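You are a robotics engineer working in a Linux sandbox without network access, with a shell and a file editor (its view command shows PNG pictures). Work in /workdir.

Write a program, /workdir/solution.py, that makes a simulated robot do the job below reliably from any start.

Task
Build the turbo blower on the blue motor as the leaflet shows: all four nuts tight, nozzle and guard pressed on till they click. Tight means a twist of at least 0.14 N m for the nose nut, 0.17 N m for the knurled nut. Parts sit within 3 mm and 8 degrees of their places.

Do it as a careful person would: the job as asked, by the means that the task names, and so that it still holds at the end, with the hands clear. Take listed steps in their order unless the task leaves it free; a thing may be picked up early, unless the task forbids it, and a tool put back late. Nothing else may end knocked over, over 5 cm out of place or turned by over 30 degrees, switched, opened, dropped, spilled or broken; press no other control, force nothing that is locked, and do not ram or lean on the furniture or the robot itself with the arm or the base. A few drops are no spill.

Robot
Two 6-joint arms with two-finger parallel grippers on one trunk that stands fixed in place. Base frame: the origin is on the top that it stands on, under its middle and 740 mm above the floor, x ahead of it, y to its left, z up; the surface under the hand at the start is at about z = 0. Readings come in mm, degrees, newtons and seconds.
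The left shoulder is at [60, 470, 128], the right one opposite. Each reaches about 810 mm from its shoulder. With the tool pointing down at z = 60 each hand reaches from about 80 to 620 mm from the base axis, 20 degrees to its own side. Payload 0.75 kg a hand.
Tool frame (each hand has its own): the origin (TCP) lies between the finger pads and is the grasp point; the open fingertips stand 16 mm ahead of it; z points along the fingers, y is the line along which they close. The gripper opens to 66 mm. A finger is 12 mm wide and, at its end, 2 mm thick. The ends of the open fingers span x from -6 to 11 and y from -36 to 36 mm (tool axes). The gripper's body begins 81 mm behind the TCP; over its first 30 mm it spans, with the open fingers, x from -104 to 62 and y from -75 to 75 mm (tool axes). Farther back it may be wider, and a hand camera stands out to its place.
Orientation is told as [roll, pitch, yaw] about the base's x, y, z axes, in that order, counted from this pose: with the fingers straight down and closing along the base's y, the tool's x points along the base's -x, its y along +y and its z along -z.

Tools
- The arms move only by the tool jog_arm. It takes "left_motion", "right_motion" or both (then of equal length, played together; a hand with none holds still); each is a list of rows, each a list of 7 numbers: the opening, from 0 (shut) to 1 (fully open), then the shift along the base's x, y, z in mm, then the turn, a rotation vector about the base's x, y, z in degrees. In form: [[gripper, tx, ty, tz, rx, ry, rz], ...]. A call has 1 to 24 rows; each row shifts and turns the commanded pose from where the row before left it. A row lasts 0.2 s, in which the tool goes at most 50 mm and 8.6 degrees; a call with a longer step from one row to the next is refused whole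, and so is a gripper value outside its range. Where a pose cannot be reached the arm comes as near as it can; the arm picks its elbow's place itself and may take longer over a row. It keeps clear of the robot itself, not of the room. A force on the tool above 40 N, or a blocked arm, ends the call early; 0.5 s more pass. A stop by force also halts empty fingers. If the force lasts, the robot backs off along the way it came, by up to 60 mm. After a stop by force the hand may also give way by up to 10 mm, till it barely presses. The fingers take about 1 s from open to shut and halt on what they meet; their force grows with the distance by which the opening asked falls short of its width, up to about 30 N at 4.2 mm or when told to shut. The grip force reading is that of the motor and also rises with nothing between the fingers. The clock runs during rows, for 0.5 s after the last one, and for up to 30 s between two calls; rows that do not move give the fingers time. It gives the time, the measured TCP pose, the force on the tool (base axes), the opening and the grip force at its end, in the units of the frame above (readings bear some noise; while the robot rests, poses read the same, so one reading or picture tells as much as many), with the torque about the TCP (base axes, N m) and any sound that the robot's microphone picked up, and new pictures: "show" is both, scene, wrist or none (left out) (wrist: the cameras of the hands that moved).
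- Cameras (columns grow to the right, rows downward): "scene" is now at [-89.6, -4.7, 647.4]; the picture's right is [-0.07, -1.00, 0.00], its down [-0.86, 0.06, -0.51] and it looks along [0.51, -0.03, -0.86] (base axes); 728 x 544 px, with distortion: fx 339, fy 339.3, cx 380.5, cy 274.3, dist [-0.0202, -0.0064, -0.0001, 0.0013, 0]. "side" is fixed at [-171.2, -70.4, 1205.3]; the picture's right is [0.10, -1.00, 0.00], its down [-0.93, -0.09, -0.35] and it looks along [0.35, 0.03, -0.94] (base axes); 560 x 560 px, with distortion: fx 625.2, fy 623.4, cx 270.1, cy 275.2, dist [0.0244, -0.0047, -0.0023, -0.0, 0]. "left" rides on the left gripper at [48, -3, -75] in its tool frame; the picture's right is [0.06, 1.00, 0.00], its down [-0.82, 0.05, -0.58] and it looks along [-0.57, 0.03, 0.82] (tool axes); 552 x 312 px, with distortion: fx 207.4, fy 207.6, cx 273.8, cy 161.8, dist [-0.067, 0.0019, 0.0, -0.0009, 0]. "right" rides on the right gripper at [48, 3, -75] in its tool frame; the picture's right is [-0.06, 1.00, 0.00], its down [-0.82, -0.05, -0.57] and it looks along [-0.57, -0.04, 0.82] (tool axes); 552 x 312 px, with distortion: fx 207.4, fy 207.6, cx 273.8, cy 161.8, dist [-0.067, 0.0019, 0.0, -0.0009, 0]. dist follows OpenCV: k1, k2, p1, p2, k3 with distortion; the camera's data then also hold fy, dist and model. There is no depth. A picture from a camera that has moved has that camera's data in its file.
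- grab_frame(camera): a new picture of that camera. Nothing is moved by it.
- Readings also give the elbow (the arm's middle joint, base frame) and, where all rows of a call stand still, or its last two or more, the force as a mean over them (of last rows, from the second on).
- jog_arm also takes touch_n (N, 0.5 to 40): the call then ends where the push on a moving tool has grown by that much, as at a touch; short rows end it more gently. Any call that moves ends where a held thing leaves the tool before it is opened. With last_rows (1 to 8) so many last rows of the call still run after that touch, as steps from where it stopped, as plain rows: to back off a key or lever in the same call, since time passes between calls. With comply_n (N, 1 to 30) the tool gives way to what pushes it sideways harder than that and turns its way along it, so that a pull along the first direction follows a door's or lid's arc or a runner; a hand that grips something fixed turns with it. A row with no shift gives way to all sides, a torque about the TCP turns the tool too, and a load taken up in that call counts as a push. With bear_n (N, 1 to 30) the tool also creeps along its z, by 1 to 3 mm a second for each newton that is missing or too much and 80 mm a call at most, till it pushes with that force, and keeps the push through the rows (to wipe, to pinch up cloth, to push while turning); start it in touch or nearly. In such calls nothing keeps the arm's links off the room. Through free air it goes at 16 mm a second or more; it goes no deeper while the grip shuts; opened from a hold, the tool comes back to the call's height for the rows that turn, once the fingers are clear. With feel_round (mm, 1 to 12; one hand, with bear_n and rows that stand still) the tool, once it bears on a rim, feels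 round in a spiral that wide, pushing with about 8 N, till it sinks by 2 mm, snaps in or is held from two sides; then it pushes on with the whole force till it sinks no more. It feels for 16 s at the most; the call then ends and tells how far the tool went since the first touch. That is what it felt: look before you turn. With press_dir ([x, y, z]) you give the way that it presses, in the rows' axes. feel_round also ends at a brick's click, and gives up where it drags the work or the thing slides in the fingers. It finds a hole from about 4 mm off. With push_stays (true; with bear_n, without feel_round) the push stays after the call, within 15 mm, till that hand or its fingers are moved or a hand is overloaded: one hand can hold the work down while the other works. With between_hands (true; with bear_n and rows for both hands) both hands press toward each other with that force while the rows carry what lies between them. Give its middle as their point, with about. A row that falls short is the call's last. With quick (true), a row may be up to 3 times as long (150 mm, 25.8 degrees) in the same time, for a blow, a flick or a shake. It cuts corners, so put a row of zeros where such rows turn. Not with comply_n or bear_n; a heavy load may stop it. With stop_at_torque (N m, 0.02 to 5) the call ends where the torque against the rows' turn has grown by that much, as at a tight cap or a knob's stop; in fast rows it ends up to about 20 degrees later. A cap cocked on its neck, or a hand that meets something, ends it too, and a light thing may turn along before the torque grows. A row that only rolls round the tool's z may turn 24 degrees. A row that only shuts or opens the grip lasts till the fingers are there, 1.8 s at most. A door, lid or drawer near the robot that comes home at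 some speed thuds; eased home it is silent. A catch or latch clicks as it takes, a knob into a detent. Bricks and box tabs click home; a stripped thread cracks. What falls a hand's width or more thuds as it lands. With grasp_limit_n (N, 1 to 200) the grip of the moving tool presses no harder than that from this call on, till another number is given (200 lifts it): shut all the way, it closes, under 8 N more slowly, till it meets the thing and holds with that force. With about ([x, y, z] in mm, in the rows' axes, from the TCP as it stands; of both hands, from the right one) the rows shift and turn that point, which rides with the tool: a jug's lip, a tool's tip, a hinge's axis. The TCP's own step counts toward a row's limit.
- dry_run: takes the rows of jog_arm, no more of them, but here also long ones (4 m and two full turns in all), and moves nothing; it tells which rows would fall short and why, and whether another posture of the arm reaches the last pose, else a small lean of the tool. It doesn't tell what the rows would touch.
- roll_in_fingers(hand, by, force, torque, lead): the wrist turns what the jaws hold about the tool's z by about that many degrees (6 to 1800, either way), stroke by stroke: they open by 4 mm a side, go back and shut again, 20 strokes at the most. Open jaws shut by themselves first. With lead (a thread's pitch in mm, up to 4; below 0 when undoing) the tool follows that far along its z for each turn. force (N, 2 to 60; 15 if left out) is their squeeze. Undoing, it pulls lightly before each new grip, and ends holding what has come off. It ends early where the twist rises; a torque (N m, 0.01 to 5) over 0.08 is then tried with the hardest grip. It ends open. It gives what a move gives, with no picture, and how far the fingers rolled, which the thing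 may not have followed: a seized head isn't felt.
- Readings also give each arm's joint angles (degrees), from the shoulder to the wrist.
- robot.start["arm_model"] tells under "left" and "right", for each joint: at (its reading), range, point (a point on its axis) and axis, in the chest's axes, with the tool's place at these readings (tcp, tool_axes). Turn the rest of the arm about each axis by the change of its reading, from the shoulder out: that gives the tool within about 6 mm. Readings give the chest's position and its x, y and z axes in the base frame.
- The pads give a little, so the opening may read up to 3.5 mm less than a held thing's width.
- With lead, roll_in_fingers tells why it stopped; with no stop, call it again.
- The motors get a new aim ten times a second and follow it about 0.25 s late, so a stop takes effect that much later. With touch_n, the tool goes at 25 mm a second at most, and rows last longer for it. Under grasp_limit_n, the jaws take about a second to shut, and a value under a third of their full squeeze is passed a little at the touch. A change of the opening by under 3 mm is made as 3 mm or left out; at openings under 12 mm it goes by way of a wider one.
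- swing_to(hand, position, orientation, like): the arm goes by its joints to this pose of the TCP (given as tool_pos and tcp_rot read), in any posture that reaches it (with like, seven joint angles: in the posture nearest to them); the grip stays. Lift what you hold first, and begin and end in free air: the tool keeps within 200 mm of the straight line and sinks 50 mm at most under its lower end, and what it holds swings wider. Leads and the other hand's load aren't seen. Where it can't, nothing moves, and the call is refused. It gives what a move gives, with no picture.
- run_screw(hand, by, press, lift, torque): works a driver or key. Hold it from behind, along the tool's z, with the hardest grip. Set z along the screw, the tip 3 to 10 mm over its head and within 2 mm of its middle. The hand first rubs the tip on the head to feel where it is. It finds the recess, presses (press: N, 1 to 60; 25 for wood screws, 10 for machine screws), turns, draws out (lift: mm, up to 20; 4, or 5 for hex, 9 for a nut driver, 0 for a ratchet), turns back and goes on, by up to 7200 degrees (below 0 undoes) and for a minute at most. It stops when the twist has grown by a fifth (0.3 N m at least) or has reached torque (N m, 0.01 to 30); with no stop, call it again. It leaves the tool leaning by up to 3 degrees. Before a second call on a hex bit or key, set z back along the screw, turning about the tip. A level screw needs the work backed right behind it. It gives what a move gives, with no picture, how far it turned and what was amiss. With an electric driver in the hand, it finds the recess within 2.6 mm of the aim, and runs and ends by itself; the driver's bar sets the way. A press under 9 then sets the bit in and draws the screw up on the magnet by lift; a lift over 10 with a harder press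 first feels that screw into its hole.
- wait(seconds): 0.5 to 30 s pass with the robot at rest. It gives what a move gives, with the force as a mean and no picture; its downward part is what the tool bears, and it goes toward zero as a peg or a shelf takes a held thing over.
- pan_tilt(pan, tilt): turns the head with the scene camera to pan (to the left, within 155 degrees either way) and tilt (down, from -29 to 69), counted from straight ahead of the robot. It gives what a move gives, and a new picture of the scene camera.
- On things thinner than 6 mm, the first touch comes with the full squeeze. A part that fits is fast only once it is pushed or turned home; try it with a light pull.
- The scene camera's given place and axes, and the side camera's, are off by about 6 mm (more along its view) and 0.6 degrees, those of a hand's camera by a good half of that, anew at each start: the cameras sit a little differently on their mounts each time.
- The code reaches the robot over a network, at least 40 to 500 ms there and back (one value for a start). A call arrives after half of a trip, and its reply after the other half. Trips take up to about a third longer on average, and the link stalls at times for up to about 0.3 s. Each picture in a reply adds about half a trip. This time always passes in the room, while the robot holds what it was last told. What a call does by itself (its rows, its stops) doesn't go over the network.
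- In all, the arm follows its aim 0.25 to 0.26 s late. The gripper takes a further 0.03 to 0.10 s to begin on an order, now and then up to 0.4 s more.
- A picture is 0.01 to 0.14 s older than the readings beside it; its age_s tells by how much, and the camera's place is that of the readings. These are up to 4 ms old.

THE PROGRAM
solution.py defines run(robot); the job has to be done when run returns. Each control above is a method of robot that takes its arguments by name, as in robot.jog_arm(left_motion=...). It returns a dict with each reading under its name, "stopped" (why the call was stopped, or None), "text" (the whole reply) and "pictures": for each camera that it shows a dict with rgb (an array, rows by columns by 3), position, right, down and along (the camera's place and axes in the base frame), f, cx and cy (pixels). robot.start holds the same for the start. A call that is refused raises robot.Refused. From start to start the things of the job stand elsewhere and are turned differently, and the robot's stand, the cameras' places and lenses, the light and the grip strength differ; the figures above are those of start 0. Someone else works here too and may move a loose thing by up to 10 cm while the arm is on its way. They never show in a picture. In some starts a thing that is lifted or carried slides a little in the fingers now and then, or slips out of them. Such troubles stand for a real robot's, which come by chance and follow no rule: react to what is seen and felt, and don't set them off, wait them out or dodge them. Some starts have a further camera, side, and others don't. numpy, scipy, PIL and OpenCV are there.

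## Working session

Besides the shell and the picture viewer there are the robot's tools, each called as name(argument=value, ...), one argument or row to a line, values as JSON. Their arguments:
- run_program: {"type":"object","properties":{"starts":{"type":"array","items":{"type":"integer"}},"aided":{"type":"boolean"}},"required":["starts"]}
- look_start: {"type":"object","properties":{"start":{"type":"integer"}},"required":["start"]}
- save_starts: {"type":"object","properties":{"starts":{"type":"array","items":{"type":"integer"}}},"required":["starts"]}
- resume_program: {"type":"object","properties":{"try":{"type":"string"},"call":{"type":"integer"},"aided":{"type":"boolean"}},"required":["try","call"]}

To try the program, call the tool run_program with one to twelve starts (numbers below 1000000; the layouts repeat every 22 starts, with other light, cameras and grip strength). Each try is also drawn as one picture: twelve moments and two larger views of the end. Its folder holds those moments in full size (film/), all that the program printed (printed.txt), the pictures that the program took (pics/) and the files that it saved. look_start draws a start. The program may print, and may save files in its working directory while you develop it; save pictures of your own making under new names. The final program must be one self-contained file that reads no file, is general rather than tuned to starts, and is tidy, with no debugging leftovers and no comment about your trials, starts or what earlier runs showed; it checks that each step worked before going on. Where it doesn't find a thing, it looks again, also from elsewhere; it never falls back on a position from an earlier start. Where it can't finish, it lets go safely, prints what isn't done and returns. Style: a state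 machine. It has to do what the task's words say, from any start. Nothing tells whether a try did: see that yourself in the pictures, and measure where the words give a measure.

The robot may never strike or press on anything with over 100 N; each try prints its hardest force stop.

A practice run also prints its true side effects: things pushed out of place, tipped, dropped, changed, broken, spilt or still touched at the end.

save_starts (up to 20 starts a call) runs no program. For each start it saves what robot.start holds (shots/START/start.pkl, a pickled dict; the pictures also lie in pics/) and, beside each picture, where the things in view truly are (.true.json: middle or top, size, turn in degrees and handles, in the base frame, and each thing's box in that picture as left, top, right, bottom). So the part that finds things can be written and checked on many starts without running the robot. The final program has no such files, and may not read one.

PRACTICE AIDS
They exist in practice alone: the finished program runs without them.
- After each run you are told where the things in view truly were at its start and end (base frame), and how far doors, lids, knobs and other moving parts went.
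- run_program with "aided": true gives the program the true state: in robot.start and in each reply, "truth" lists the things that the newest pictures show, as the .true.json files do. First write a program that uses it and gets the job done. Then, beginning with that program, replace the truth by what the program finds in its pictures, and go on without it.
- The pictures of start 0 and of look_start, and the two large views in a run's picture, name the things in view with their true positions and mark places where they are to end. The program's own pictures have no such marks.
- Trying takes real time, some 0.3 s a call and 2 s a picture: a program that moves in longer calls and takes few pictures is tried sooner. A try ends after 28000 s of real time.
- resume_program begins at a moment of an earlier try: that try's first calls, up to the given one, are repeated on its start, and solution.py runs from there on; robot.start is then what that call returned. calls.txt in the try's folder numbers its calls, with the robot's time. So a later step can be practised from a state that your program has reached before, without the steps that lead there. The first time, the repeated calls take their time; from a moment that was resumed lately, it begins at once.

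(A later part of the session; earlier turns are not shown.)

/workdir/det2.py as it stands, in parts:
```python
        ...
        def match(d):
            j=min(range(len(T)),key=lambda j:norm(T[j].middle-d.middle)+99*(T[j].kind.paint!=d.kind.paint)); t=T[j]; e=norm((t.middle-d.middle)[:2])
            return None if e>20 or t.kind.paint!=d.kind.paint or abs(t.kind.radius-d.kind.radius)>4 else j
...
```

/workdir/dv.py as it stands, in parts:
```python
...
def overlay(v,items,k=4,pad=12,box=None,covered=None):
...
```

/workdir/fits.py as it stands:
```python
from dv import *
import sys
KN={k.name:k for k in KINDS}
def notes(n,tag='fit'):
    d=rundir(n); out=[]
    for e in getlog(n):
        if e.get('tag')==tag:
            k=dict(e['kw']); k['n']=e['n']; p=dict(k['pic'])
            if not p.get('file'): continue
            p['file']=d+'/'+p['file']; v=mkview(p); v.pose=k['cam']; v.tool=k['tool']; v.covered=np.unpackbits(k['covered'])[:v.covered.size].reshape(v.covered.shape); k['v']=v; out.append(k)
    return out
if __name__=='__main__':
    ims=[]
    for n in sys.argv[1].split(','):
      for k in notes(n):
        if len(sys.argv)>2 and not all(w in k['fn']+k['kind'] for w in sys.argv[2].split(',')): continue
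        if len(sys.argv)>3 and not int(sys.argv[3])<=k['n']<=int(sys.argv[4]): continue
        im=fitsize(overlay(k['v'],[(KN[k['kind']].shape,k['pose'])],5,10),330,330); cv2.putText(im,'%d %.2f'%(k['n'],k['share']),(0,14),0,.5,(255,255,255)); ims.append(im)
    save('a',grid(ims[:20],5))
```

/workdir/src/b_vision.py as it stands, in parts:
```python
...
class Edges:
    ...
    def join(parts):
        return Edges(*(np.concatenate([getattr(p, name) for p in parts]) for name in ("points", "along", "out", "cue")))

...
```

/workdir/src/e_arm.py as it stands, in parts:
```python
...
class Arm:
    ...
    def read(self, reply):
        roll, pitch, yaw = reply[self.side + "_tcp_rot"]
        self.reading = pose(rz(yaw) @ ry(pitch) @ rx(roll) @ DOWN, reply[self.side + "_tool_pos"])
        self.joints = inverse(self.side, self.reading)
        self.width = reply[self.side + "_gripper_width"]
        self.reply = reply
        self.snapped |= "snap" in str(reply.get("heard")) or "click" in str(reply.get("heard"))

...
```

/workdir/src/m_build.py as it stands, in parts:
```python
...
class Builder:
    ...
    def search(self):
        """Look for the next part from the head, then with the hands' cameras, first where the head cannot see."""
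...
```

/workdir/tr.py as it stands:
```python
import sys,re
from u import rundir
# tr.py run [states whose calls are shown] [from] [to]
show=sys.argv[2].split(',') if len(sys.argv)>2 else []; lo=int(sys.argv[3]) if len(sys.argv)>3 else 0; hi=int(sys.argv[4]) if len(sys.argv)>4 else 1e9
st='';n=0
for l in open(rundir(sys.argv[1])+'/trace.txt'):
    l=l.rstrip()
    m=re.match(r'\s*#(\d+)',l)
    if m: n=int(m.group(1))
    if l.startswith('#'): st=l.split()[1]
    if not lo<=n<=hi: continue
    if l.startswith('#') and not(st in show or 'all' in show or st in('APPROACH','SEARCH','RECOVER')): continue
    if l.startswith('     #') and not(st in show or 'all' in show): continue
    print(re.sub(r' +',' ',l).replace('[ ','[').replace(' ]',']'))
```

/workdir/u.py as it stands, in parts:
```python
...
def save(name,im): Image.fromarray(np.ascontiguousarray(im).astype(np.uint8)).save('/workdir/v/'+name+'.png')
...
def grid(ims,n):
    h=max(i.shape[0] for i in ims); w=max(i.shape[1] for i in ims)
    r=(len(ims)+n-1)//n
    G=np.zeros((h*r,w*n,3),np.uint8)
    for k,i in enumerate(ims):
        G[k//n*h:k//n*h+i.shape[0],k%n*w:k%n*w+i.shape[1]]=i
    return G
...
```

```bash
cd /workdir && cat > vs.py <<'E'
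import sys,re,glob
import numpy as np
# vane insertion table
for d in sorted(glob.glob('runs/%03d_start*'%int(sys.argv[1]))):
    L=open(d+'/trace.txt').read().split('\n')
    for i,l in enumerate(L):
        if re.match(r'#\d+ INSERT diffuser',l):
            j=i+1
            while not L[j].startswith(('#','!!')): j+=1
            rel=[np.array(re.search(r'rel \[([^\]]*)\]',x).group(1).split(),float) for x in L[i+1:j] if 'rel [' in x]
            prev=L[i-1]; tr=re.search(r'tilt (\d+)',prev); fail=L[j].startswith('!!')
            if len(sys.argv)>2 and not fail: continue
            k=j
            while k<len(L) and not re.search('on_motor|in_hand',L[k]): k+=1
            nx=L[k] if k<len(L) else ''
            print(d[-2:],l.split()[0],L[i+1].split()[1],'tilt',tr and tr.group(1),'FAIL' if fail else 'ok  ',' | '.join('%.1f %.1f %.1f'%tuple(r[:3]) for r in rel[-7:]),'->',re.sub(' +',' ',nx[nx.find('z['):]) if 'TRUE' in nx else '')
E
python vs.py 25 fail
```

```text
t0 #326 r tilt 7 FAIL 7.5 0.8 15.1 | 8.2 0.5 7.3 | -2.1 0.1 5.2 | -5.3 0.3 3.7 | -5.5 0.5 3.8 | -5.4 0.6 3.8 | -5.4 0.6 3.8 -> z[ 91. 124.] yaw -30 tilt 22
t0 #340 r tilt 22 FAIL 7.0 -0.4 11.3 | 7.0 0.7 6.5 | 2.8 1.4 4.5 | -0.5 1.7 2.8 | -0.9 1.8 2.9 | -0.9 1.9 2.9 | -1.0 2.0 2.9 -> z[19. 54.] yaw -1 tilt 24
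t1 #122 l tilt 9 FAIL 8.2 0.1 15.1 | 6.4 0.5 8.1 | -0.3 -0.0 4.8 | -2.2 -0.0 3.4 | -2.1 0.0 3.2 | -2.0 0.2 3.1 | -2.0 0.1 3.1 -> z[ 90. 120.] yaw 125 tilt 12
t2 #83 l tilt 8 FAIL 7.3 0.2 11.9 | 6.7 0.3 5.4 | -0.2 0.0 3.7 | -2.9 0.2 4.1 | -2.8 0.2 4.4 | -4.6 0.4 3.2 | -4.6 0.4 3.3 -> z[ 90. 125.] yaw 74 tilt 26
t2 #94 l tilt 26 FAIL 7.6 0.7 11.5 | 5.3 0.4 4.6 | 0.9 -1.1 4.8 | -0.8 -0.9 4.3 | -0.7 -0.5 4.3 | -0.8 -0.7 4.3 | -0.9 -0.8 4.2 -> z[17. 51.] yaw -1 tilt 22
t2 #136 l tilt 8 FAIL 8.4 0.2 14.5 | 6.9 1.0 6.8 | -1.0 0.2 4.3 | -4.2 0.0 2.8 | -4.2 -0.1 2.5 | -4.0 -0.1 2.3 | -3.9 -0.2 2.4 -> z[ 91. 122.] yaw 175 tilt 17
t2 #149 l tilt 17 FAIL 7.4 -0.5 11.1 | 4.4 -0.2 4.7 | 0.8 0.4 4.1 | -0.9 1.1 4.3 | -0.8 1.0 4.2 | -0.9 1.4 4.2 | -1.1 1.1 4.1 -> z[18. 53.] yaw -1 tilt 27
t2 #197 l tilt 8 FAIL 8.4 -0.4 13.0 | 8.7 -1.3 5.1 | 4.6 -0.9 4.7 | 1.1 -0.8 5.0 | 1.1 -0.8 4.9 | 1.2 -0.8 5.0 | 1.1 -0.8 4.9 -> z[ 93. 122.] yaw -31 tilt 12
t3 #220 l tilt 7 FAIL 7.8 0.1 13.3 | 8.3 0.3 5.3 | -0.6 -0.1 3.7 | -0.9 -0.3 5.3 | -0.9 -0.4 5.4 | -0.9 -0.4 5.2 | -0.6 -0.5 5.5 -> z[ 94. 122.] yaw -31 tilt 7
t4 #106 l tilt 7 FAIL 7.8 0.4 11.0 | 3.4 1.3 4.8 | 1.1 1.4 3.8 | -2.5 1.5 3.9 | -2.4 1.1 3.6 | -2.0 1.4 3.6 | -2.0 1.1 3.5 -> z[ 90. 126.] yaw 176 tilt 31
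t4 #119 l tilt 31 FAIL 7.8 -0.7 11.8 | 6.0 0.0 4.7 | -1.1 0.7 4.3 | -3.1 1.2 4.2 | -1.8 0.8 4.1 | -1.6 0.9 4.1 | -0.8 0.7 4.1 -> z[19. 56.] yaw -2 tilt 34
t4 #174 r tilt 7 FAIL 8.1 0.6 13.4 | 7.4 0.5 7.5 | -2.1 0.6 4.7 | -4.6 0.2 5.9 | -3.9 -0.5 5.7 | -4.1 -0.4 5.6 | -4.0 -0.6 5.5 -> z[ 87. 122.] yaw -82 tilt 25
t4 #185 r tilt 25 FAIL 7.4 -0.6 13.9 | 5.1 -0.4 7.8 | -3.1 1.1 5.7 | -4.5 0.4 5.8 | -3.9 -0.4 6.0 | -5.0 0.0 5.5 | -5.0 -0.1 5.4 -> z[20. 53.] yaw 1 tilt 20
t4 #210 r tilt 8 FAIL 8.3 -0.7 10.5 | 6.5 0.6 5.7 | -2.5 0.4 3.0 | -3.8 0.2 4.4 | -3.3 0.0 5.0 | -5.9 0.1 3.2 | -4.5 -0.2 3.4 -> z[ 90. 125.] yaw -80 tilt 26
t4 #222 r tilt 26 FAIL 8.6 0.5 10.1 | 5.7 1.3 5.9 | -0.3 0.1 3.8 | -1.8 0.2 3.9 | -1.6 -0.0 4.1 | -1.9 -0.1 3.9 | -1.9 -0.2 4.0 -> z[20. 54.] yaw 0 tilt 25
t4 #326 l tilt 9 FAIL 7.6 -0.0 13.1 | 3.2 0.3 5.6 | -0.9 0.6 4.8 | -3.6 0.7 4.8 | -2.7 0.5 5.1 | -3.8 0.9 4.9 | -3.6 0.8 4.8 -> z[ 88. 124.] yaw 124 tilt 27
t4 #338 l tilt 27 FAIL 8.7 -0.1 11.6 | 6.3 -0.2 5.1 | -1.6 -0.4 5.2 | -2.8 -0.4 3.8 | -0.6 -0.7 2.9 | -2.6 -0.1 2.9 | -2.6 -0.3 2.9 -> z[18. 51.] yaw -1 tilt 20
t5 #96 l tilt 10 FAIL 8.4 -0.3 10.4 | 7.1 0.7 5.6 | -0.8 -0.1 3.1 | -2.9 0.1 2.7 | -2.9 -0.0 2.5 | -2.8 0.1 2.5 | -2.6 0.0 2.3 -> z[ 90. 122.] yaw 175 tilt 18
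t6 #104 r tilt 7 FAIL 8.2 0.3 12.7 | 7.0 -0.7 7.4 | 0.6 -0.6 5.0 | -2.9 -1.1 5.7 | -3.0 -1.0 5.9 | -3.1 -1.2 5.7 | -3.1 -1.2 5.7 -> z[ 88. 123.] yaw 177 tilt 27
t6 #272 r tilt 5 FAIL 7.3 0.4 16.8 | 7.2 0.5 8.7 | 1.2 -0.4 6.7 | -3.5 -0.4 5.2 | -3.7 -0.4 5.2 | -3.6 -0.3 5.1 | -3.6 -0.3 5.1 -> z[ 87. 122.] yaw -31 tilt 27
t6 #324 r tilt 9 FAIL 7.1 0.5 13.9 | 8.4 2.9 8.9 | 5.5 3.5 8.6 | 2.4 3.5 8.0 | 2.3 3.6 8.0 | 2.2 3.7 7.9 | 2.1 3.7 7.9 -> z[ 93. 120.] yaw -29 tilt 7
t6 #337 r tilt 7 FAIL 8.3 0.1 10.8 | 8.3 0.4 7.6 | 2.3 -0.0 5.7 | -3.3 -0.3 4.4 | -3.4 -0.4 4.4 | -3.4 -0.3 4.3 | -3.4 -0.3 4.3 -> z[19. 52.] yaw 0 tilt 21
t6 #364 r tilt 8 FAIL 7.5 -0.5 10.5 | 7.3 -0.1 7.3 | 1.9 -0.5 4.8 | -1.7 -0.4 3.8 | -2.0 -0.3 3.8 | -1.9 -0.3 3.7 | -1.9 -0.3 3.7 -> z[ 89. 124.] yaw -32 tilt 28
t6 #375 r tilt 28 FAIL 7.5 0.5 12.1 | 6.8 -0.4 4.8 | 3.6 0.4 4.4 | 1.0 0.8 3.5 | 0.9 0.8 3.4 | 0.8 0.9 3.4 | 0.7 0.8 3.4 -> z[21. 56.] yaw 2 tilt 27
t7 #227 l tilt 6 FAIL 7.9 -0.9 11.7 | 9.9 -1.5 8.3 | 1.0 -0.5 7.9 | -0.6 -1.2 9.2 | 2.7 -2.3 9.3 | 1.7 -2.2 8.7 | 1.7 -2.2 8.8 -> z[ 94. 119.] yaw -30 tilt 1
```

```bash
cd /workdir && python vs.py 25 | grep ' ok ' | cut -c1-175
```

```text
t0 #99 l tilt 8 ok   7.8 0.0 12.5 | 5.2 0.2 4.3 | -0.9 0.1 2.0 | -3.4 0.2 2.0 | -3.3 0.1 1.8 | -3.4 -0.3 1.5 | -3.3 -0.1 1.6 -> z[ 76. 105.] yaw 176 tilt 11
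t0 #123 l tilt 10 ok   7.3 -0.5 12.0 | 7.2 -0.4 5.5 | 1.5 -0.4 4.4 | -1.9 -0.4 0.3 | -1.7 -0.2 0.1 | -1.4 -0.3 0.1 | -1.3 -0.2 -0.3 -> z[ 76. 100.] yaw -132 tilt 0
t0 #146 l tilt 6 ok   8.4 0.4 11.2 | 6.3 0.2 3.9 | -1.6 0.2 1.8 | -3.2 -0.0 -0.8 | -1.7 -0.2 -0.3 | -2.1 -0.4 -2.2 | -1.5 -0.6 -2.4 -> z[ 76. 100.] yaw 124 tilt 0
t0 #170 l tilt 8 ok   7.8 -0.6 16.8 | 9.2 -0.4 6.0 | -0.1 -0.6 3.8 | -0.9 -0.4 -0.5 | -0.0 -0.3 0.1 | -0.1 -0.5 -1.1 | -0.0 -0.2 -0.7 -> z[ 76. 100.] yaw -81 tilt 0
t0 #216 r tilt 7 ok   8.6 0.4 14.8 | 9.8 0.6 5.8 | 0.1 -0.1 2.9 | -1.0 -0.0 -1.3 | 0.0 -0.2 -1.4 | -0.1 -0.1 -1.7 | -0.1 -0.0 -1.6 -> z[ 76. 100.] yaw 73 tilt 0
t0 #284 r tilt 7 ok   7.8 -0.0 14.8 | 9.3 0.9 6.9 | -0.4 -0.2 4.9 | -0.7 -0.2 -0.2 | -0.6 -0.2 -0.1 | -0.7 -0.1 -0.3 | -0.6 -0.2 -0.2 -> z[ 76. 100.] yaw 21 tilt 0
t0 #365 r tilt 7 ok   8.3 -0.7 12.4 | 7.6 -0.1 6.4 | -0.5 0.3 3.3 | -1.0 0.3 -0.5 | -0.7 0.6 -0.7 | -0.6 0.7 -0.8 | -1.1 0.7 -0.7 -> z[ 76. 100.] yaw -30 tilt 0
t1 #98 l tilt 8 ok   8.5 -0.5 14.2 | 8.3 0.4 5.8 | 0.2 0.3 2.6 | -0.6 0.7 -1.3 | -0.1 0.0 -1.1 | -0.6 0.3 -1.4 | -0.4 0.8 -1.2 -> z[ 76. 100.] yaw 176 tilt 0
t1 #134 l tilt 12 ok   8.1 -0.5 13.6 | 8.1 -0.5 8.3 | -0.9 -0.2 5.7 | -2.6 -0.3 3.5 | -0.4 -0.3 2.9 | -0.9 -0.0 1.5 | -0.9 -0.2 1.6 -> z[ 76. 100.] yaw 124 tilt 0
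t1 #157 l tilt 7 ok   7.5 -0.1 14.4 | 8.7 1.6 5.9 | 0.7 1.2 4.1 | 0.3 0.3 -0.6 | 0.9 0.5 -1.2 | -0.0 1.1 -1.3 | 0.1 1.0 -1.4 -> z[ 76. 100.] yaw -132 tilt 0
t1 #180 l tilt 7 ok   8.1 0.3 14.5 | 9.4 -1.1 7.4 | -0.9 0.2 5.2 | -1.1 0.4 -0.2 | -0.8 0.8 0.2 | -0.8 0.9 0.1 | -1.1 0.7 0.1 -> z[ 76. 100.] yaw -81 tilt 0
t1 #206 r tilt 7 ok   7.8 0.3 12.6 | 8.9 -0.2 6.6 | -0.5 0.4 4.5 | -0.4 0.1 0.1 | -0.3 0.0 -0.3 | -0.9 0.4 -0.4 | -0.3 0.2 -0.3 -> z[ 76. 100.] yaw 73 tilt 0
t1 #240 r tilt 8 ok   8.1 -0.7 13.7 | 7.9 -0.1 5.6 | -0.8 0.0 4.2 | -1.7 0.5 0.2 | -0.5 0.7 -1.6 | -1.0 0.5 -1.3 | -0.6 0.8 -1.4 -> z[ 76. 100.] yaw 22 tilt 0
t2 #116 l tilt 7 ok   8.4 0.1 10.6 | 8.0 -0.4 4.7 | 1.0 0.3 -0.3 | -0.1 0.0 -2.1 | 0.7 0.2 -2.5 | -0.1 -0.2 -2.4 | 0.0 -0.2 -2.6 -> z[ 76. 100.] yaw 73 tilt 0
t2 #175 l tilt 6 ok   7.4 -0.2 14.1 | 6.3 0.7 5.3 | 1.4 -0.3 2.9 | -0.3 0.2 -0.5 | -0.2 0.2 -1.0 | -0.5 -0.0 -1.8 | -0.7 -0.0 -1.8 -> z[ 76. 100.] yaw 176 tilt 0
t2 #210 l tilt 12 ok   8.0 0.7 13.7 | 8.0 -0.6 5.3 | -1.1 0.0 2.7 | -2.2 0.1 -0.2 | -2.0 -0.1 -0.5 | -1.8 -0.1 -0.6 | -1.8 0.2 -0.6 -> z[ 76. 100.] yaw -30 tilt 0
t2 #232 l tilt 9 ok   7.8 0.5 12.5 | 7.1 -0.2 7.0 | -0.6 0.4 4.7 | 0.3 -0.0 0.8 | 0.6 0.0 0.1 | 0.1 0.3 -0.0 | 0.2 0.3 -0.1 -> z[ 76. 100.] yaw 21 tilt 0
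t2 #255 l tilt 9 ok   8.4 0.1 12.9 | 6.3 0.4 7.0 | -0.5 0.2 4.0 | -3.4 -0.0 4.5 | -1.4 -0.1 3.9 | -1.5 -0.1 1.9 | -1.3 -0.0 1.9 -> z[ 76. 100.] yaw 124 tilt 0
t2 #280 l tilt 8 ok   7.0 -0.4 13.4 | 9.0 -0.2 8.4 | -2.5 -0.1 5.0 | -1.4 -0.1 0.8 | 0.1 0.2 1.8 | -1.7 -0.5 1.3 | -1.2 -0.4 1.0 -> z[ 76. 100.] yaw -82 tilt 0
t2 #300 l tilt 6 ok   7.3 -0.7 11.9 | 7.9 -0.3 5.5 | 0.4 -0.7 3.2 | -0.5 -0.7 -1.0 | -0.2 -0.5 -1.6 | -0.4 -0.4 -1.6 | -0.4 -0.3 -1.6 -> z[ 76. 100.] yaw -133 tilt 0
t3 #97 l tilt 7 ok   7.6 0.9 10.7 | 5.9 0.5 5.7 | -1.8 0.5 2.6 | -2.8 0.5 1.2 | -2.7 0.6 1.0 | -2.6 0.3 0.9 | -2.5 0.2 0.9 -> z[ 76. 100.] yaw 73 tilt 0
t3 #142 l tilt 8 ok   7.3 -0.3 13.1 | 7.0 -0.6 5.3 | 0.8 0.3 2.5 | 0.0 0.8 0.2 | 0.7 0.5 -0.3 | 0.0 0.7 -1.2 | 0.0 0.6 -0.9 -> z[ 76. 100.] yaw 176 tilt 0
t3 #163 l tilt 11 ok   7.8 -0.4 13.7 | 8.9 -0.8 6.6 | -1.1 -0.1 4.2 | -1.7 -0.1 0.5 | -0.8 0.1 -0.2 | -1.2 0.2 -0.2 | -0.5 0.2 -0.6 -> z[ 76. 100.] yaw -82 tilt 0
t3 #193 l tilt 7 ok   8.8 0.2 15.7 | 9.0 -0.5 6.5 | 0.0 0.5 3.5 | 0.0 0.1 -0.5 | -0.1 0.1 -0.5 | -0.6 -0.0 -1.6 | -0.1 0.3 -0.9 -> z[ 76. 100.] yaw 21 tilt 0
t3 #232 l tilt 7 ok   8.2 0.8 13.8 | 8.4 1.1 5.3 | -1.4 -0.2 3.0 | -1.9 -0.0 -1.7 | -1.4 -0.0 -1.4 | -2.1 -0.3 -1.6 | -1.2 -0.1 -1.7 -> z[ 76. 100.] yaw -30 tilt 0
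t3 #256 l tilt 7 ok   7.9 0.1 12.9 | 8.6 0.6 6.8 | 0.0 -0.2 4.8 | -0.1 -0.2 -0.3 | 0.2 -0.2 -0.3 | 0.1 -0.1 -0.4 | 0.2 -0.1 -0.2 -> z[ 76. 100.] yaw -132 tilt 0
t3 #309 l tilt 9 ok   7.6 0.7 10.7 | 4.2 0.4 5.0 | -2.8 0.3 4.2 | -3.6 0.4 3.6 | -3.3 0.4 4.0 | -2.0 0.3 -0.4 | -1.6 0.3 -0.9 -> z[ 76. 100.] yaw 124 tilt 0
t4 #149 l tilt 6 ok   8.6 -0.1 14.3 | 9.2 0.2 5.3 | 0.9 0.1 4.3 | -0.2 0.2 -1.5 | 0.7 -0.3 -1.5 | 0.3 -0.1 -1.7 | 0.2 0.2 -1.6 -> z[ 76. 100.] yaw 176 tilt 0
t4 #248 r tilt 7 ok   6.9 0.0 13.6 | 5.6 1.2 5.9 | -1.6 0.2 2.1 | -4.0 0.3 0.9 | -3.8 -0.4 0.4 | -3.9 -0.1 0.4 | -3.6 -0.2 0.2 -> z[ 76. 100.] yaw -81 tilt 0
t4 #276 l tilt 6 ok   7.6 0.6 9.8 | 7.7 1.1 7.4 | 2.0 -0.1 6.5 | -0.5 -0.3 0.4 | -0.3 -0.2 0.3 | -0.5 -0.2 0.2 | -0.4 -0.1 0.2 -> z[ 76. 100.] yaw -132 tilt 0
t4 #299 l tilt 8 ok   7.3 0.7 10.8 | 9.7 -0.1 8.2 | 0.5 0.2 5.1 | -0.5 0.2 2.1 | -0.1 -0.1 1.4 | -0.7 0.3 1.0 | -1.0 0.2 1.5 -> z[ 76. 100.] yaw -30 tilt 0
t4 #366 l tilt 8 ok   8.3 -0.9 10.5 | 6.0 0.1 5.4 | -0.7 0.1 3.6 | -2.7 0.2 1.4 | -0.3 -0.1 1.5 | 0.0 0.0 -1.0 | -0.0 -0.2 -1.0 -> z[ 76. 100.] yaw 124 tilt 0
t4 #390 l tilt 9 ok   7.8 -0.6 13.3 | 7.0 -1.1 5.8 | -1.9 0.1 3.0 | -3.5 -0.3 1.2 | -2.2 0.4 0.1 | -2.4 0.1 -0.2 | -2.0 -0.2 -0.5 -> z[ 76. 100.] yaw 73 tilt 0
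t4 #425 r tilt 8 ok   7.9 0.3 12.4 | 8.5 -0.0 7.3 | -0.3 0.7 3.0 | -1.2 0.6 0.3 | -0.4 0.8 0.1 | -1.1 1.2 -0.3 | -1.1 0.7 -0.2 -> z[ 76. 100.] yaw 21 tilt 0
t5 #109 l tilt 3 ok   8.1 -0.7 11.5 | 8.0 -0.1 1.7 | -1.1 0.0 0.8 | -3.4 0.3 1.0 | -1.8 0.3 0.8 | -1.4 0.4 0.7 | -1.4 0.3 0.8 -> z[81. 94.] yaw -138 tilt 90
t5 #131 l tilt 7 ok   8.1 -0.8 11.9 | 7.6 0.2 5.7 | 1.1 0.3 4.8 | -0.2 0.4 0.1 | -0.0 -0.2 -0.1 | -0.4 -0.1 0.0 | -0.4 -0.1 -0.1 -> z[ 76. 100.] yaw 176 tilt 0
t5 #158 l tilt 10 ok   7.9 0.7 12.6 | 7.7 -0.7 5.8 | -0.6 -0.0 3.5 | -1.1 -0.5 0.2 | -0.4 -0.3 -0.3 | -0.6 -0.1 -0.7 | -0.6 -0.1 -0.6 -> z[ 76. 100.] yaw -81 tilt 0
t5 #178 l tilt 7 ok   7.2 0.7 11.5 | 9.4 -0.6 6.2 | 0.7 0.8 3.0 | -0.0 0.9 -0.8 | 0.7 0.2 -1.4 | -0.2 0.5 -1.4 | 0.6 0.5 -1.7 -> z[ 76. 100.] yaw -31 tilt 0
t5 #207 r tilt 6 ok   8.4 -0.2 14.2 | 8.5 0.8 6.2 | 0.3 -0.4 3.9 | -0.3 0.1 -0.3 | 0.2 0.0 -0.6 | -0.2 0.2 -0.9 | 0.3 0.1 -0.9 -> z[ 76. 100.] yaw 22 tilt 0
t5 #356 r tilt 6 ok   7.9 -0.3 12.1 | 9.8 -0.4 4.8 | 1.2 0.5 2.7 | -0.8 -0.3 -1.9 | 0.1 -0.3 -2.5 | -0.7 0.2 -2.7 | -0.6 -0.0 -2.7 -> z[ 76. 100.] yaw 73 tilt 0
t6 #118 r tilt 9 ok   8.8 -0.3 16.0 | 8.7 -1.2 4.9 | -2.4 -0.2 2.2 | -2.9 -0.6 0.5 | -2.7 -0.5 0.7 | -3.7 -0.8 -1.6 | -3.3 -0.9 -1.4 -> z[ 76. 100.] yaw 176 tilt 0
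t6 #143 l tilt 7 ok   7.9 0.5 11.8 | 7.3 0.6 5.2 | -0.7 -0.3 1.4 | -1.0 -0.3 -2.2 | -0.6 -0.3 -1.9 | -1.1 -0.4 -2.0 | -1.0 -0.3 -2.1 -> z[ 76. 100.] yaw 124 tilt 0
t6 #165 l tilt 8 ok   7.4 -0.5 10.6 | 9.0 1.2 5.4 | -0.0 0.7 3.3 | -1.6 0.7 -0.2 | -0.3 1.0 -1.3 | -1.0 1.1 -1.5 | -0.8 1.7 -1.4 -> z[ 76. 100.] yaw -81 tilt 0
t6 #199 r tilt 10 ok   7.4 -0.1 11.6 | 9.1 -0.3 8.3 | -0.5 1.0 7.2 | -2.3 0.6 1.2 | -2.4 0.5 1.4 | -2.3 0.7 1.3 | -2.4 0.4 1.3 -> z[ 76. 100.] yaw 73 tilt 0
t6 #236 r tilt 8 ok   7.5 0.8 14.0 | 8.4 1.7 7.0 | -1.6 0.7 5.5 | -1.2 0.8 -0.1 | -1.1 0.9 -0.3 | -1.2 1.1 -0.1 | -1.1 0.9 -0.2 -> z[ 76. 100.] yaw 21 tilt 0
t6 #287 r tilt 9 ok   8.2 0.1 12.3 | 7.5 -0.5 2.7 | -1.4 -0.3 0.9 | -2.9 -0.4 0.3 | -1.2 -0.3 1.3 | -1.3 -0.1 -4.0 | -1.1 -0.3 -1.5 -> z[ 76. 100.] yaw -132 tilt 0
t7 #100 l tilt 8 ok   8.2 -0.3 11.0 | 7.8 -0.7 5.5 | 0.1 -0.2 0.7 | -0.4 -0.8 -1.5 | 0.0 -0.6 -1.8 | -0.6 -0.8 -1.4 | -0.6 -0.8 -1.5 -> z[ 76. 100.] yaw 72 tilt 0
t7 #122 l tilt 8 ok   8.2 -0.1 11.7 | 7.0 0.5 6.3 | -1.4 -0.6 3.0 | -2.1 -0.7 0.5 | -1.2 -1.0 0.3 | -2.0 -0.7 -0.8 | -1.4 -0.8 -0.3 -> z[ 76. 100.] yaw 176 tilt 0
t7 #142 l tilt 8 ok   7.7 -0.4 10.2 | 8.2 -0.4 5.7 | -1.1 0.4 2.9 | -1.5 0.4 -1.1 | -1.0 0.4 -1.3 | -1.3 0.4 -1.4 | -1.0 0.4 -1.4 -> z[ 76. 100.] yaw -81 tilt 0
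t7 #163 l tilt 6 ok   7.7 -0.3 12.6 | 7.8 -0.0 6.4 | 1.8 -0.1 5.5 | -0.7 -0.2 -0.4 | -0.6 -0.3 -0.4 | -1.1 -0.4 -0.5 | -0.7 -0.4 -0.3 -> z[ 76. 100.] yaw 22 tilt 0
t7 #188 l tilt 7 ok   8.9 0.1 11.9 | 8.9 0.3 5.1 | -0.5 -0.3 2.3 | -0.6 -0.3 -2.2 | -0.6 -0.3 -2.2 | -0.9 -0.3 -2.3 | -0.5 -0.4 -2.2 -> z[ 76. 100.] yaw -134 tilt 0
t7 #239 l tilt 1 ok   7.9 -0.1 13.0 | 8.9 -0.2 7.7 | 0.2 1.1 4.2 | -0.1 1.0 0.6 | 0.3 0.7 0.6 | -0.1 0.7 0.5 | -0.1 0.7 0.6 -> z[ 76. 100.] yaw -30 tilt 0
t7 #275 l tilt 7 ok   7.8 -0.3 14.2 | 6.1 -0.6 6.9 | 0.2 -0.2 3.9 | -1.2 -0.4 0.5 | -0.7 -0.5 1.7 | -1.2 -0.5 0.5 | -1.1 -0.5 0.5 -> z[ 76. 100.] yaw 124 tilt 0
```

```bash
cd /workdir && grep -n 'scroll casing left' runs/025_start0/trace.txt | head -20; python tr.py 25_0 GRASP,CARRY,INSERT,RELEASE 500 575 | cut -c1-220 | grep -A60 'APPROACH scroll'
```

```text
699:#514 NEXT scroll casing left 6 cpu 61
700:#515 APPROACH scroll casing left 6 cpu 62
703:#516 GRASP scroll casing left 6 cpu 62
712:#522 CARRY scroll casing left 6 cpu 63
715:#524 INSERT scroll casing left 6 cpu 63
725:#532 RELEASE scroll casing left 6 cpu 63
728:#534 CHECK scroll casing left 6 cpu 63
#515 APPROACH scroll casing left 6 cpu 62
 examine scroll casing share 0.79 n 187 seen 0.63 [-0. -0.9 -0.5 -0.1 -0. 7.4] at [388.5 -277.5 34.5] TRUE c[380. -275. 35.] z[0. 70.] yaw 177 tilt 0
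#516 GRASP scroll casing left 6 cpu 62
 #517 r rows 5 w 65.5 gf 0 F [2. -0. 6.] rel [-0.6 0.5 -25.4 -0.5 0.1 0.]
 sharpen scroll casing share 0.82 n 174 seen 0.58 [-0.2 -0.2 0.1 0. 0.1 -8.1] at [388.3 -277.4 34.6] TRUE c[380. -275. 35.] z[0. 70.] yaw 177 tilt 0
 #518 r rows 6 w 65.5 gf 0 F [2. 1. 6.] rel [-0.8 0.5 1.8 -0.5 0. -0.]
 #519 r rows 2 w 65.5 gf 0 F [-7. -3. -4.] rel [0.5 0.5 1.2 -0.8 -0.2 -0.1]
 #520 r rows 3 w 57.0 gf 30 F [2. 2. -1.] rel [0.8 0.5 1. -0.7 -0.2 -0.1]
 #521 r rows 2 w 57.0 gf 30 F [2. 3. -14.] rel [1. 1.1 -2. -1. -0.2 -0.1]
 #522 r rows 8 w 57.0 gf 30 F [2. 0. -13.] rel [0.9 1.8 -52.6 -1.1 -0.2 -0.1]
 in_hand scroll casing share 0.81 n 161 seen 0.56 [0.2 0.1 0.2 -0.1 0.2 -2.2] near 0.81 far 0.80 [0.2 0.1 0.2 -0.1 0.2 -2.2] at [385.8 -279. 88.4] TRUE c[377. -276. 89.] z[53. 124.] yaw 177 tilt 0
#522 CARRY scroll casing left 6 cpu 63
 #524 r rows 40 w 57.0 gf 30 F [17. 26. 6.] rel [0.8 -0.2 74.2 -1.2 0.8 0.1]
 in_hand scroll casing share 0.76 n 159 seen 0.59 [0.2 0.1 -0.1 0.1 -0.2 2.] near 0.76 far 0.82 [0.2 0.1 -0.1 0. -0.2 -2.3] at [319.4 -48.4 192.8] TRUE c[315. -58. 194.] z[157. 230.] yaw -98 tilt 1
#524 INSERT scroll casing left 6 cpu 63
 #525 r rows 3 w 57.0 gf 30 F [17. 27. 7.] rel [-0.2 -0.4 65.7 -1.3 0.9 0.1]
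 #526 r rows 2 w 57.0 gf 30 F [14. 21. 3.] rel [0.2 -0.7 76.3 -0. -0.1 -0.3]
 #527 r rows 2 w 57.0 gf 30 F [3. 4. -5.] rel [0.6 0.9 73.6 0.1 -0.1 -0.4]
 #528 r rows 2 w 57.0 gf 29 F [14. 22. 4.] rel [-1.3 -0.9 77.5 0.4 -0.3 -0.3]
 #529 r rows 2 w 57.0 gf 30 F [-14. -21. -14.] rel [-0.9 -0.1 81.5 0.7 -0.4 -0.3]
 #530 r rows 2 w 57.0 gf 30 F [15. 26. 5.] rel [0.2 0.3 73.2 0.4 -0.2 -0.3]
 #531 r rows 7 w 57.0 gf 30 F [16. 24. 4.] rel [0.9 0.9 59.6 0.5 -0.2 -0.3]
 in_hand scroll casing share 0.74 n 154 seen 0.59 [0.1 0. -0. -0. -0. 0.2] near 0.74 far 0.75 [0.1 0. -0. -0. -0. 0.2] at [318.9 -48.5 178.5] TRUE c[315. -58. 179.] z[143. 216.] yaw -101 tilt 1
 #532 r rows 15 w 57.0 gf 30 F [-1. -2. 0.] rel [0.9 0.1 1.6 1. -0.6 -0.1]
#532 RELEASE scroll casing left 6 cpu 63
 #533 r rows 3 w 64.0 gf 0 F [6. 10. 5.] at [317. -50. 149.]
 #534 r rows 5 w 64.0 gf 0 F [-9. -12. -9.] at [317. -50. 186.]
 on_motor scroll casing share 0.60 n 139 seen 0.63 [0.3 -1.3 -0.7 0.4 -0.4 -0.7] near 0.60 far 0.59 [0.3 -0.8 -0.7 0.8 -0.5 3.] at [318.9 -49.9 118.3] TRUE c[314. -59. 119.] z[84. 154.] yaw -101 tilt 0
#536 APPROACH knurled nut left 5 cpu 64
 examine knurled nut share 0.91 n 93 seen 1.00 [-0.1 0.3 -0.5 -0. -0. -0.] at [223.7 -297.8 8.3] TRUE c[223. -298. 9.] z[0. 18.] yaw -41 tilt 0
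#538 GRASP knurled nut left 5 cpu 65
 #539 r rows 6 w 36.0 gf 0 F [-0. 2. 7.] rel [0.5 0.3 -13.9 0.2 0.2 0.1]
 sharpen knurled nut share 0.83 n 83 seen 1.00 [0. 0.1 0. 0. -0.1 -0.] at [223.7 -297.7 8.3] TRUE c[223. -298. 9.] z[0. 18.] yaw -41 tilt 0
 #540 r rows 4 w 36.0 gf 0 F [0. 1. 8.] rel [0.4 -0.3 1.8 0.2 0.2 0.1]
 #541 r rows 2 w 36.0 gf 0 F [1. 1. -12.] rel [0.5 -0.2 -2.3 0.1 0.1 0.1]
 #542 r rows 2 w 36.0 gf 0 F [-4. -4. 5.] rel [0.1 0.1 2. 0.4 0.4 0.1]
 #543 r rows 2 w 36.0 gf 0 F [1. 4. -9.] rel [-0.7 1. -3.6 -0.3 -0.2 0.1]
 #544 r rows 2 w 36.0 gf 0 F [-1. 2. 7.] rel [1.1 -2.1 2.4 0.2 0.2 0.1]
 #545 r rows 2 w 36.0 gf 0 F [-6. -9. -0.] rel [-0.9 0.7 0.5 0.4 0.4 0.2]
 #546 r rows 3 w 22.8 gf 31 F [1. -1. 2.] rel [-0.3 1.2 0.4 0.4 0.4 0.]
 #547 r rows 2 w 22.8 gf 30 F [1. 1. -12.] rel [-0.7 1.6 -6.4 -0.1 -0.2 0.1]
 #548 r rows 8 w 22.8 gf 30 F [1. 2. -11.] rel [-0.7 1.7 -56.8 -0.1 -0.3 0.1]
 in_hand knurled nut share 0.82 n 82 seen 1.00 [0.3 -0.2 -0.3 0.1 -0.5 -0.2] near 0.82 far 0.80 [0.6 -0.2 -0.5 0.1 -1.4 -0.2] at [224.1 -295.9 65.2] TRUE c[223. -297. 66.] z[57. 76.] yaw -41 tilt 1
#548 CARRY knurled nut left 5 cpu 65
 #549 r rows 22 w 22.8 gf 30 F [-10. -14. -5.] rel [0. 0.2 22.7 0.4 0. -0.]
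 in_hand knurled nut share 0.74 n 74 seen 1.00 [0.1 0. -0. -0.2 -0.5 -0.] near 0.74 far 0.75 [0.5 -0.1 -0.3 -0.5 -1.5 -0.1] at [338.7 -125.4 153.5] TRUE c[340. -128. 155.] z[146. 164.] yaw 79 tilt 0
#549 INSERT knurled nut left 5 cpu 65
 #550 r rows 3 w 22.8 gf 30 F [2. 0. 6.] rel [0. 0.3 16.6 0.1 -0.1 -0.]
 #551 r rows 7 w 22.8 gf 30 F [6. 7. 12.] rel [0.2 -0.9 6. -0.2 -0.2 -0.]
 in_hand knurled nut share 0.76 n 76 seen 1.00 [0. -0.1 0.2 -0.3 -0.3 -0.1] near 0.76 far 0.76 [0.1 -0.2 0.3 -0.6 -1. -0.2] at [339.9 -124.9 136.9] TRUE c[341. -127. 139.] z[129. 148.] yaw 79 tilt 0
```

```bash
cd /workdir && cat > showfit.py <<'E'
from fits import *
# showfit.py runs filter [from to] [scale]: whole pictures with the fit
ims=[]; k_=float(sys.argv[5]) if len(sys.argv)>5 else 1
for n in sys.argv[1].split(','):
  for k in notes(n):
    if not all(w in k['fn']+k['kind'] for w in sys.argv[2].split(',')): continue
    if len(sys.argv)>3 and not int(sys.argv[3])<=k['n']<=int(sys.argv[4]): continue
    im=overlay(k['v'],[(KN[k['kind']].shape,k['pose'])],2,10,[0,0,999,999]); im=cv2.resize(im,None,fx=k_/2,fy=k_/2,interpolation=cv2.INTER_AREA)
    cv2.putText(im,'%s %d %s %.2f'%(n,k['n'],k['fn'],k['share']),(0,14),0,.5,(255,255,255)); ims.append(im)
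save('a',grid(ims[:12],max(1,int(1700//ims[0].shape[1]))))
E
python showfit.py 25_0 casing 0 999 1.5
```

```text
(no output)
```

View /workdir/v/a.png

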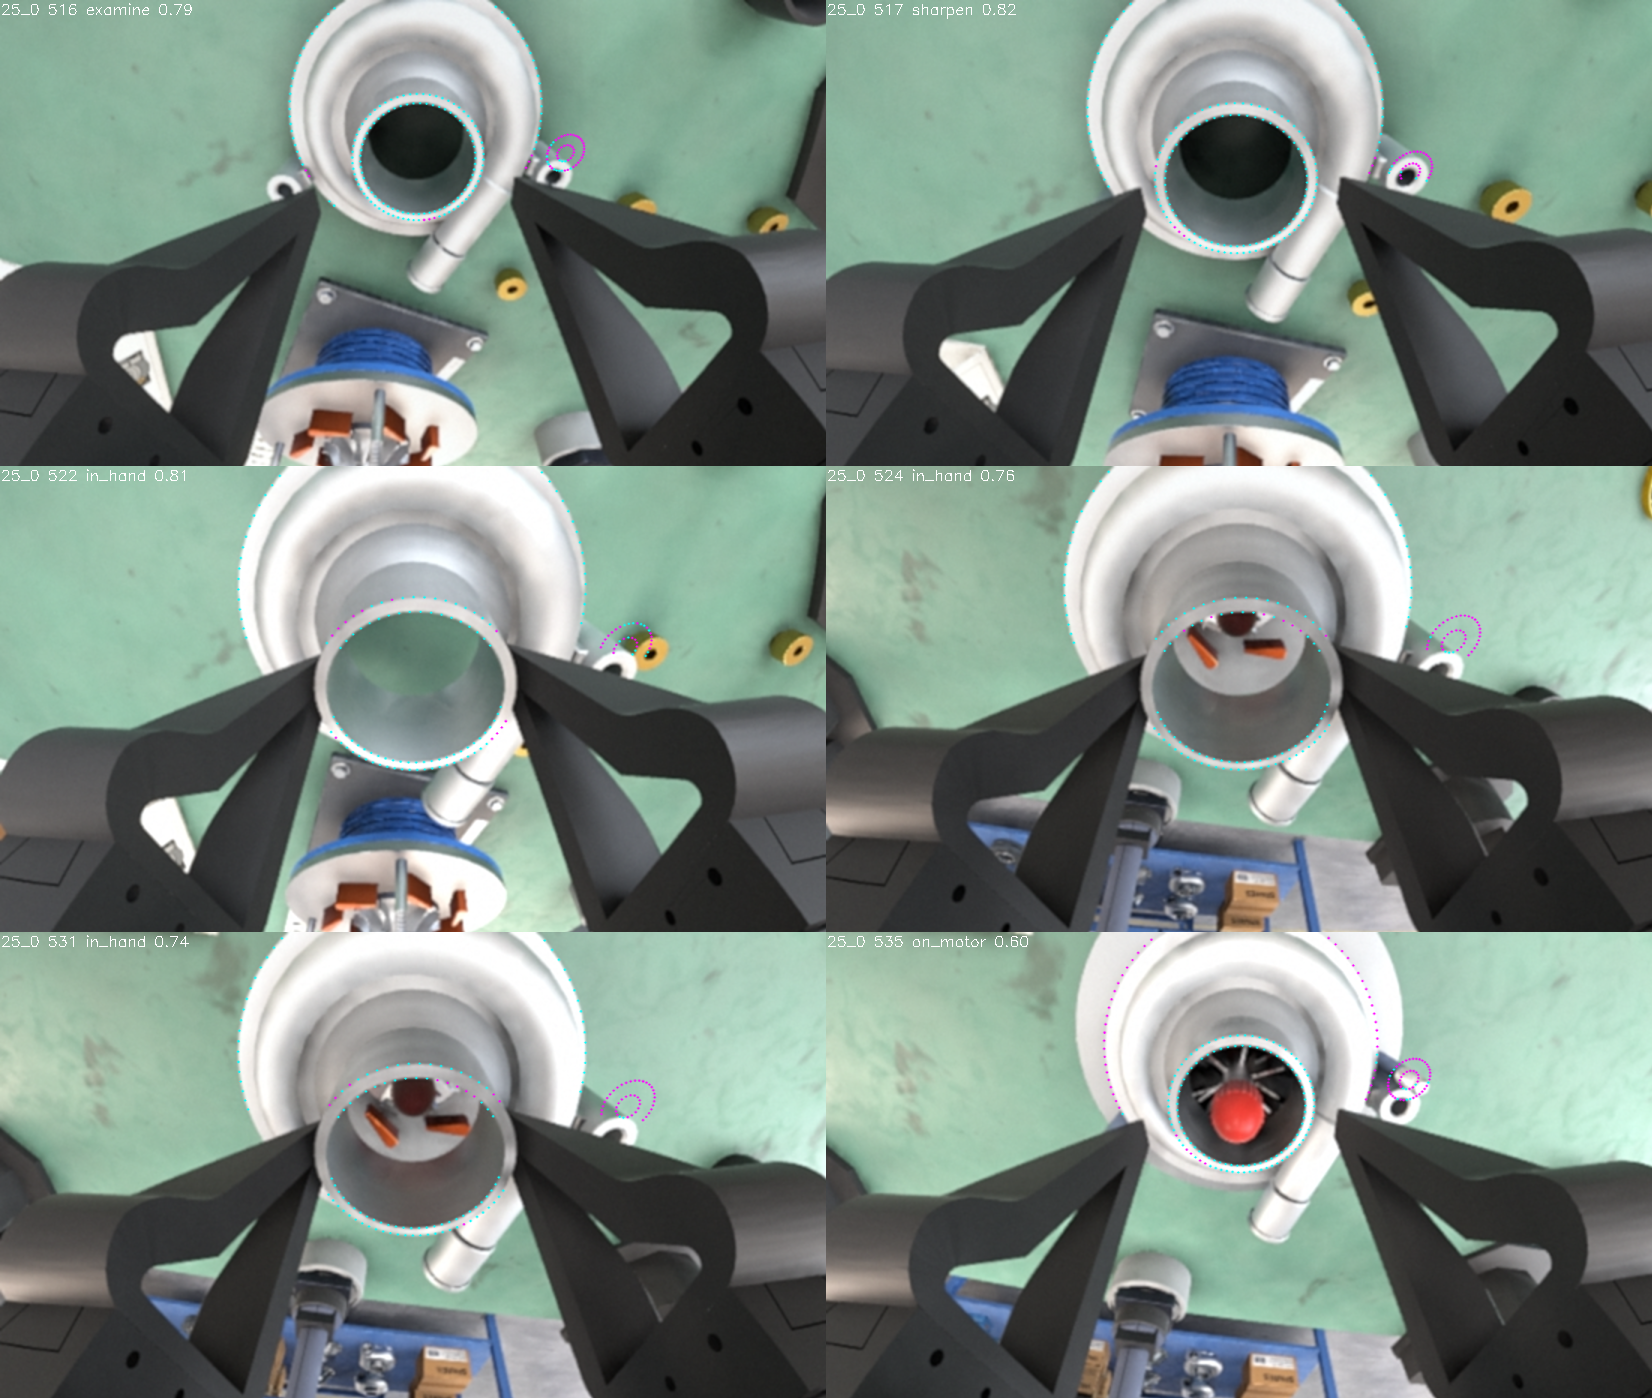

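```bash
cd /workdir && for s in 2 3 4 7; do python tr.py 25_$s INSERT | grep -A12 'INSERT scroll' | grep -v APPROACH| cut -c1-200 | tail -8; done; python showfit.py 25_2,25_3,25_4,25_7 casing,_ 0 999 0.75
```

```text
 #458 r rows 2 w 56.6 gf 33 F [5. 11. 6.] rel [-0. 0.2 78.1 -0.1 -0. 0.]
 #459 r rows 8 w 56.6 gf 33 F [15. 30. 7.] rel [0.7 0.7 61.9 -0.3 -0. 0.4]
 in_hand scroll casing share 0.83 n 261 seen 0.86 [-0.1 0.1 -0. 0.1 0.1 0.] near 0.83 far 0.83 [-0.1 0.1 -0. 0.1 0.1 0.] at [272.7 50.3 181.2] TRUE c[266. 41. 182.] z[146. 218.] yaw -90 tilt 0
 #460 r rows 15 w 56.6 gf 33 F [5. 9. 7.] rel [0.7 1.3 -1. 0.3 0.1 -0.]
 on_motor scroll casing share 0.61 n 234 seen 0.94 [0.9 -0.2 -0.9 -0.4 0.4 -0.2] near 0.61 far 0.61 [0.9 -0.2 -1. -0.4 0.3 -0.2] at [272.5 50.6 118.1] TRUE c[266. 42. 119.] z[84. 154.] yaw -90 tilt 0
 examine knurled nut share 0.84 n 86 seen 1.00 [-0.2 -0.3 -0.8 -0. 0. -0.] at [146.3 -125.9 8.1] TRUE c[144. -127. 9.] z[0. 18.] yaw -35 tilt 0
 sharpen knurled nut share 0.88 n 88 seen 1.00 [0. -0.1 0.4 0. -0. 0.] at [146.3 -126. 8.4] TRUE c[144. -127. 9.] z[0. 18.] yaw -35 tilt 0
 in_hand knurled nut share 0.77 n 76 seen 1.00 [0.5 -0.4 -0.2 0.2 -0.5 -0.3] near 0.77 far 0.77 [0.8 -0.3 -0.5 0.4 -1.3 -0.4] at [146.3 -126.9 64.7] TRUE c[144. -128. 66.] z[57. 75.] yaw -34 tilt 1
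 #476 r rows 2 w 57.0 gf 30 F [14. 32. 9.] rel [1.9 -0.3 73.6 -0.3 0. 0.1]
 #477 r rows 2 w 57.0 gf 30 F [15. 32. 8.] rel [-0.4 0.4 72.2 -0.4 0.2 -0.1]
 #478 r rows 2 w 57.0 gf 30 F [-12. -24. -16.] rel [-0.6 -0.4 77.3 -0.3 0.2 -0.1]
 #479 r rows 8 w 57.0 gf 30 F [13. 31. 7.] rel [0.2 1.3 67.8 -0.2 0.2 -0.2]
 in_hand scroll casing share 0.79 n 183 seen 0.78 [0. 0. -0. 0.1 -0. 0.] near 0.79 far 0.79 [0. 0.1 -0. 0.1 -0. 0.] at [323.9 52.9 187.1] TRUE c[316. 42. 188.] z[152. 224.] yaw -90 tilt 0
 #480 r rows 15 w 57.0 gf 30 F [-1. -1. -9.] rel [0.9 1.2 0.6 0.1 -0. -0.4]
 on_motor scroll casing share 0.74 n 201 seen 0.79 [0.1 0.3 -0.5 -0.8 -0.2 -0.3] near 0.74 far 0.74 [0.2 0.3 -0.5 -0.8 -0.2 -0.3] at [324.3 51.9 118.5] TRUE c[316. 42. 119.] z[84. 154.] yaw -90 tilt 0
 examine knurled nut share 0.83 n 85 seen 1.00 [0.4 0.4 -0.9 0. -0. -0.] at [67.2 -144.9 8.] TRUE c[64. -148. 9.] z[0. 18.] yaw 1 tilt 0
 #588 r rows 2 w 57.0 gf 33 F [13. 25. 8.] rel [1.2 0.4 78.7 0.4 -0.1 -0.6]
 #589 r rows 2 w 57.0 gf 33 F [18. 31. 8.] rel [0.3 0.7 69.6 0.1 -0.1 -0.4]
 #590 r rows 2 w 57.0 gf 33 F [-13. -22. -16.] rel [-0.2 -1.1 77.2 0. -0.2 -0.3]
 #591 r rows 2 w 57.0 gf 32 F [-15. -25. -16.] rel [-0.2 0.1 79.2 0.2 -0.3 -0.3]
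 #592 r rows 8 w 57.0 gf 33 F [18. 29. 7.] rel [-0. 1.1 63.2 0.1 -0.2 -0.3]
 in_hand scroll casing share 0.86 n 270 seen 0.87 [0. 0.1 -0. 0.1 -0. 0.] near 0.86 far 0.86 [0. 0.1 -0. 0.1 -0. 0.] at [321.8 1.6 182.1] TRUE c[316. -8. 183.] z[147. 219.] yaw -90 tilt 1
 #593 r rows 15 w 57.0 gf 32 F [12. 21. 6.] rel [0.3 1.9 -1.2 0.4 -0.2 -0.4]
 on_motor scroll casing share 0.64 n 243 seen 0.93 [0.7 0.4 -1.2 -0.4 -0. -0.1] near 0.64 far 0.65 [0.7 0.4 -1.3 -0.4 -0.1 -0.1] at [322.3 1.6 117.8] TRUE c[317. -8. 119.] z[84. 154.] yaw -90 tilt 0
 #451 r rows 8 w 57.0 gf 32 F [15. 35. 7.] rel [-0.3 -0. 64.9 0.2 -0.1 0.1]
 in_hand scroll casing share 0.82 n 164 seen 0.73 [-0. 0. -0. 0. 0. 0.] near 0.82 far 0.82 [-0. 0. -0. 0. 0. 0.] at [322.2 96. 183.] TRUE c[315. 91. 184.] z[148. 219.] yaw -90 tilt 0
 #452 r rows 15 w 57.0 gf 32 F [10. 24. 4.] rel [-0.7 -0. 0.3 0.6 -0.1 0.3]
 on_motor scroll casing share 0.75 n 193 seen 0.75 [-0.6 -1.2 -1.1 -0.2 0.2 0.6] near 0.75 far 0.76 [-0.6 -1.2 -1.1 -0.2 0.2 0.6] at [321.7 95.6 117.9] TRUE c[315. 91. 119.] z[84. 154.] yaw -90 tilt 0
 examine knurled nut share 0.88 n 90 seen 1.00 [0.6 -0.2 -1. 0. 0. -0.] at [177. 77.8 7.9] TRUE c[175. 78. 9.] z[0. 18.] yaw -134 tilt 0
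 sharpen knurled nut share 0.86 n 87 seen 1.00 [-0.3 0.2 -0.6 0. 0.1 -0.] at [176.7 78. 7.3] TRUE c[175. 78. 9.] z[0. 18.] yaw -134 tilt 0
 in_hand knurled nut share 0.70 n 69 seen 1.00 [1.1 0.1 -1.2 -0.1 -0.8 -0.1] near 0.70 far 0.77 [0.9 0.1 -2.2 -0.2 -2.4 -0.3] at [176.3 77.3 64.1] TRUE c[175. 78. 66.] z[57. 75.] yaw -134 tilt 0
 in_hand knurled nut share 0.77 n 75 seen 1.00 [0.1 -0. -0.1 -0.1 0.5 -0.1] near 0.77 far 0.76 [-0.4 -0.1 -0.4 -0.2 1.5 0.] at [388.3 141.3 156.6] TRUE c[385. 146. 158.] z[149. 168.] yaw -75 tilt 1
```

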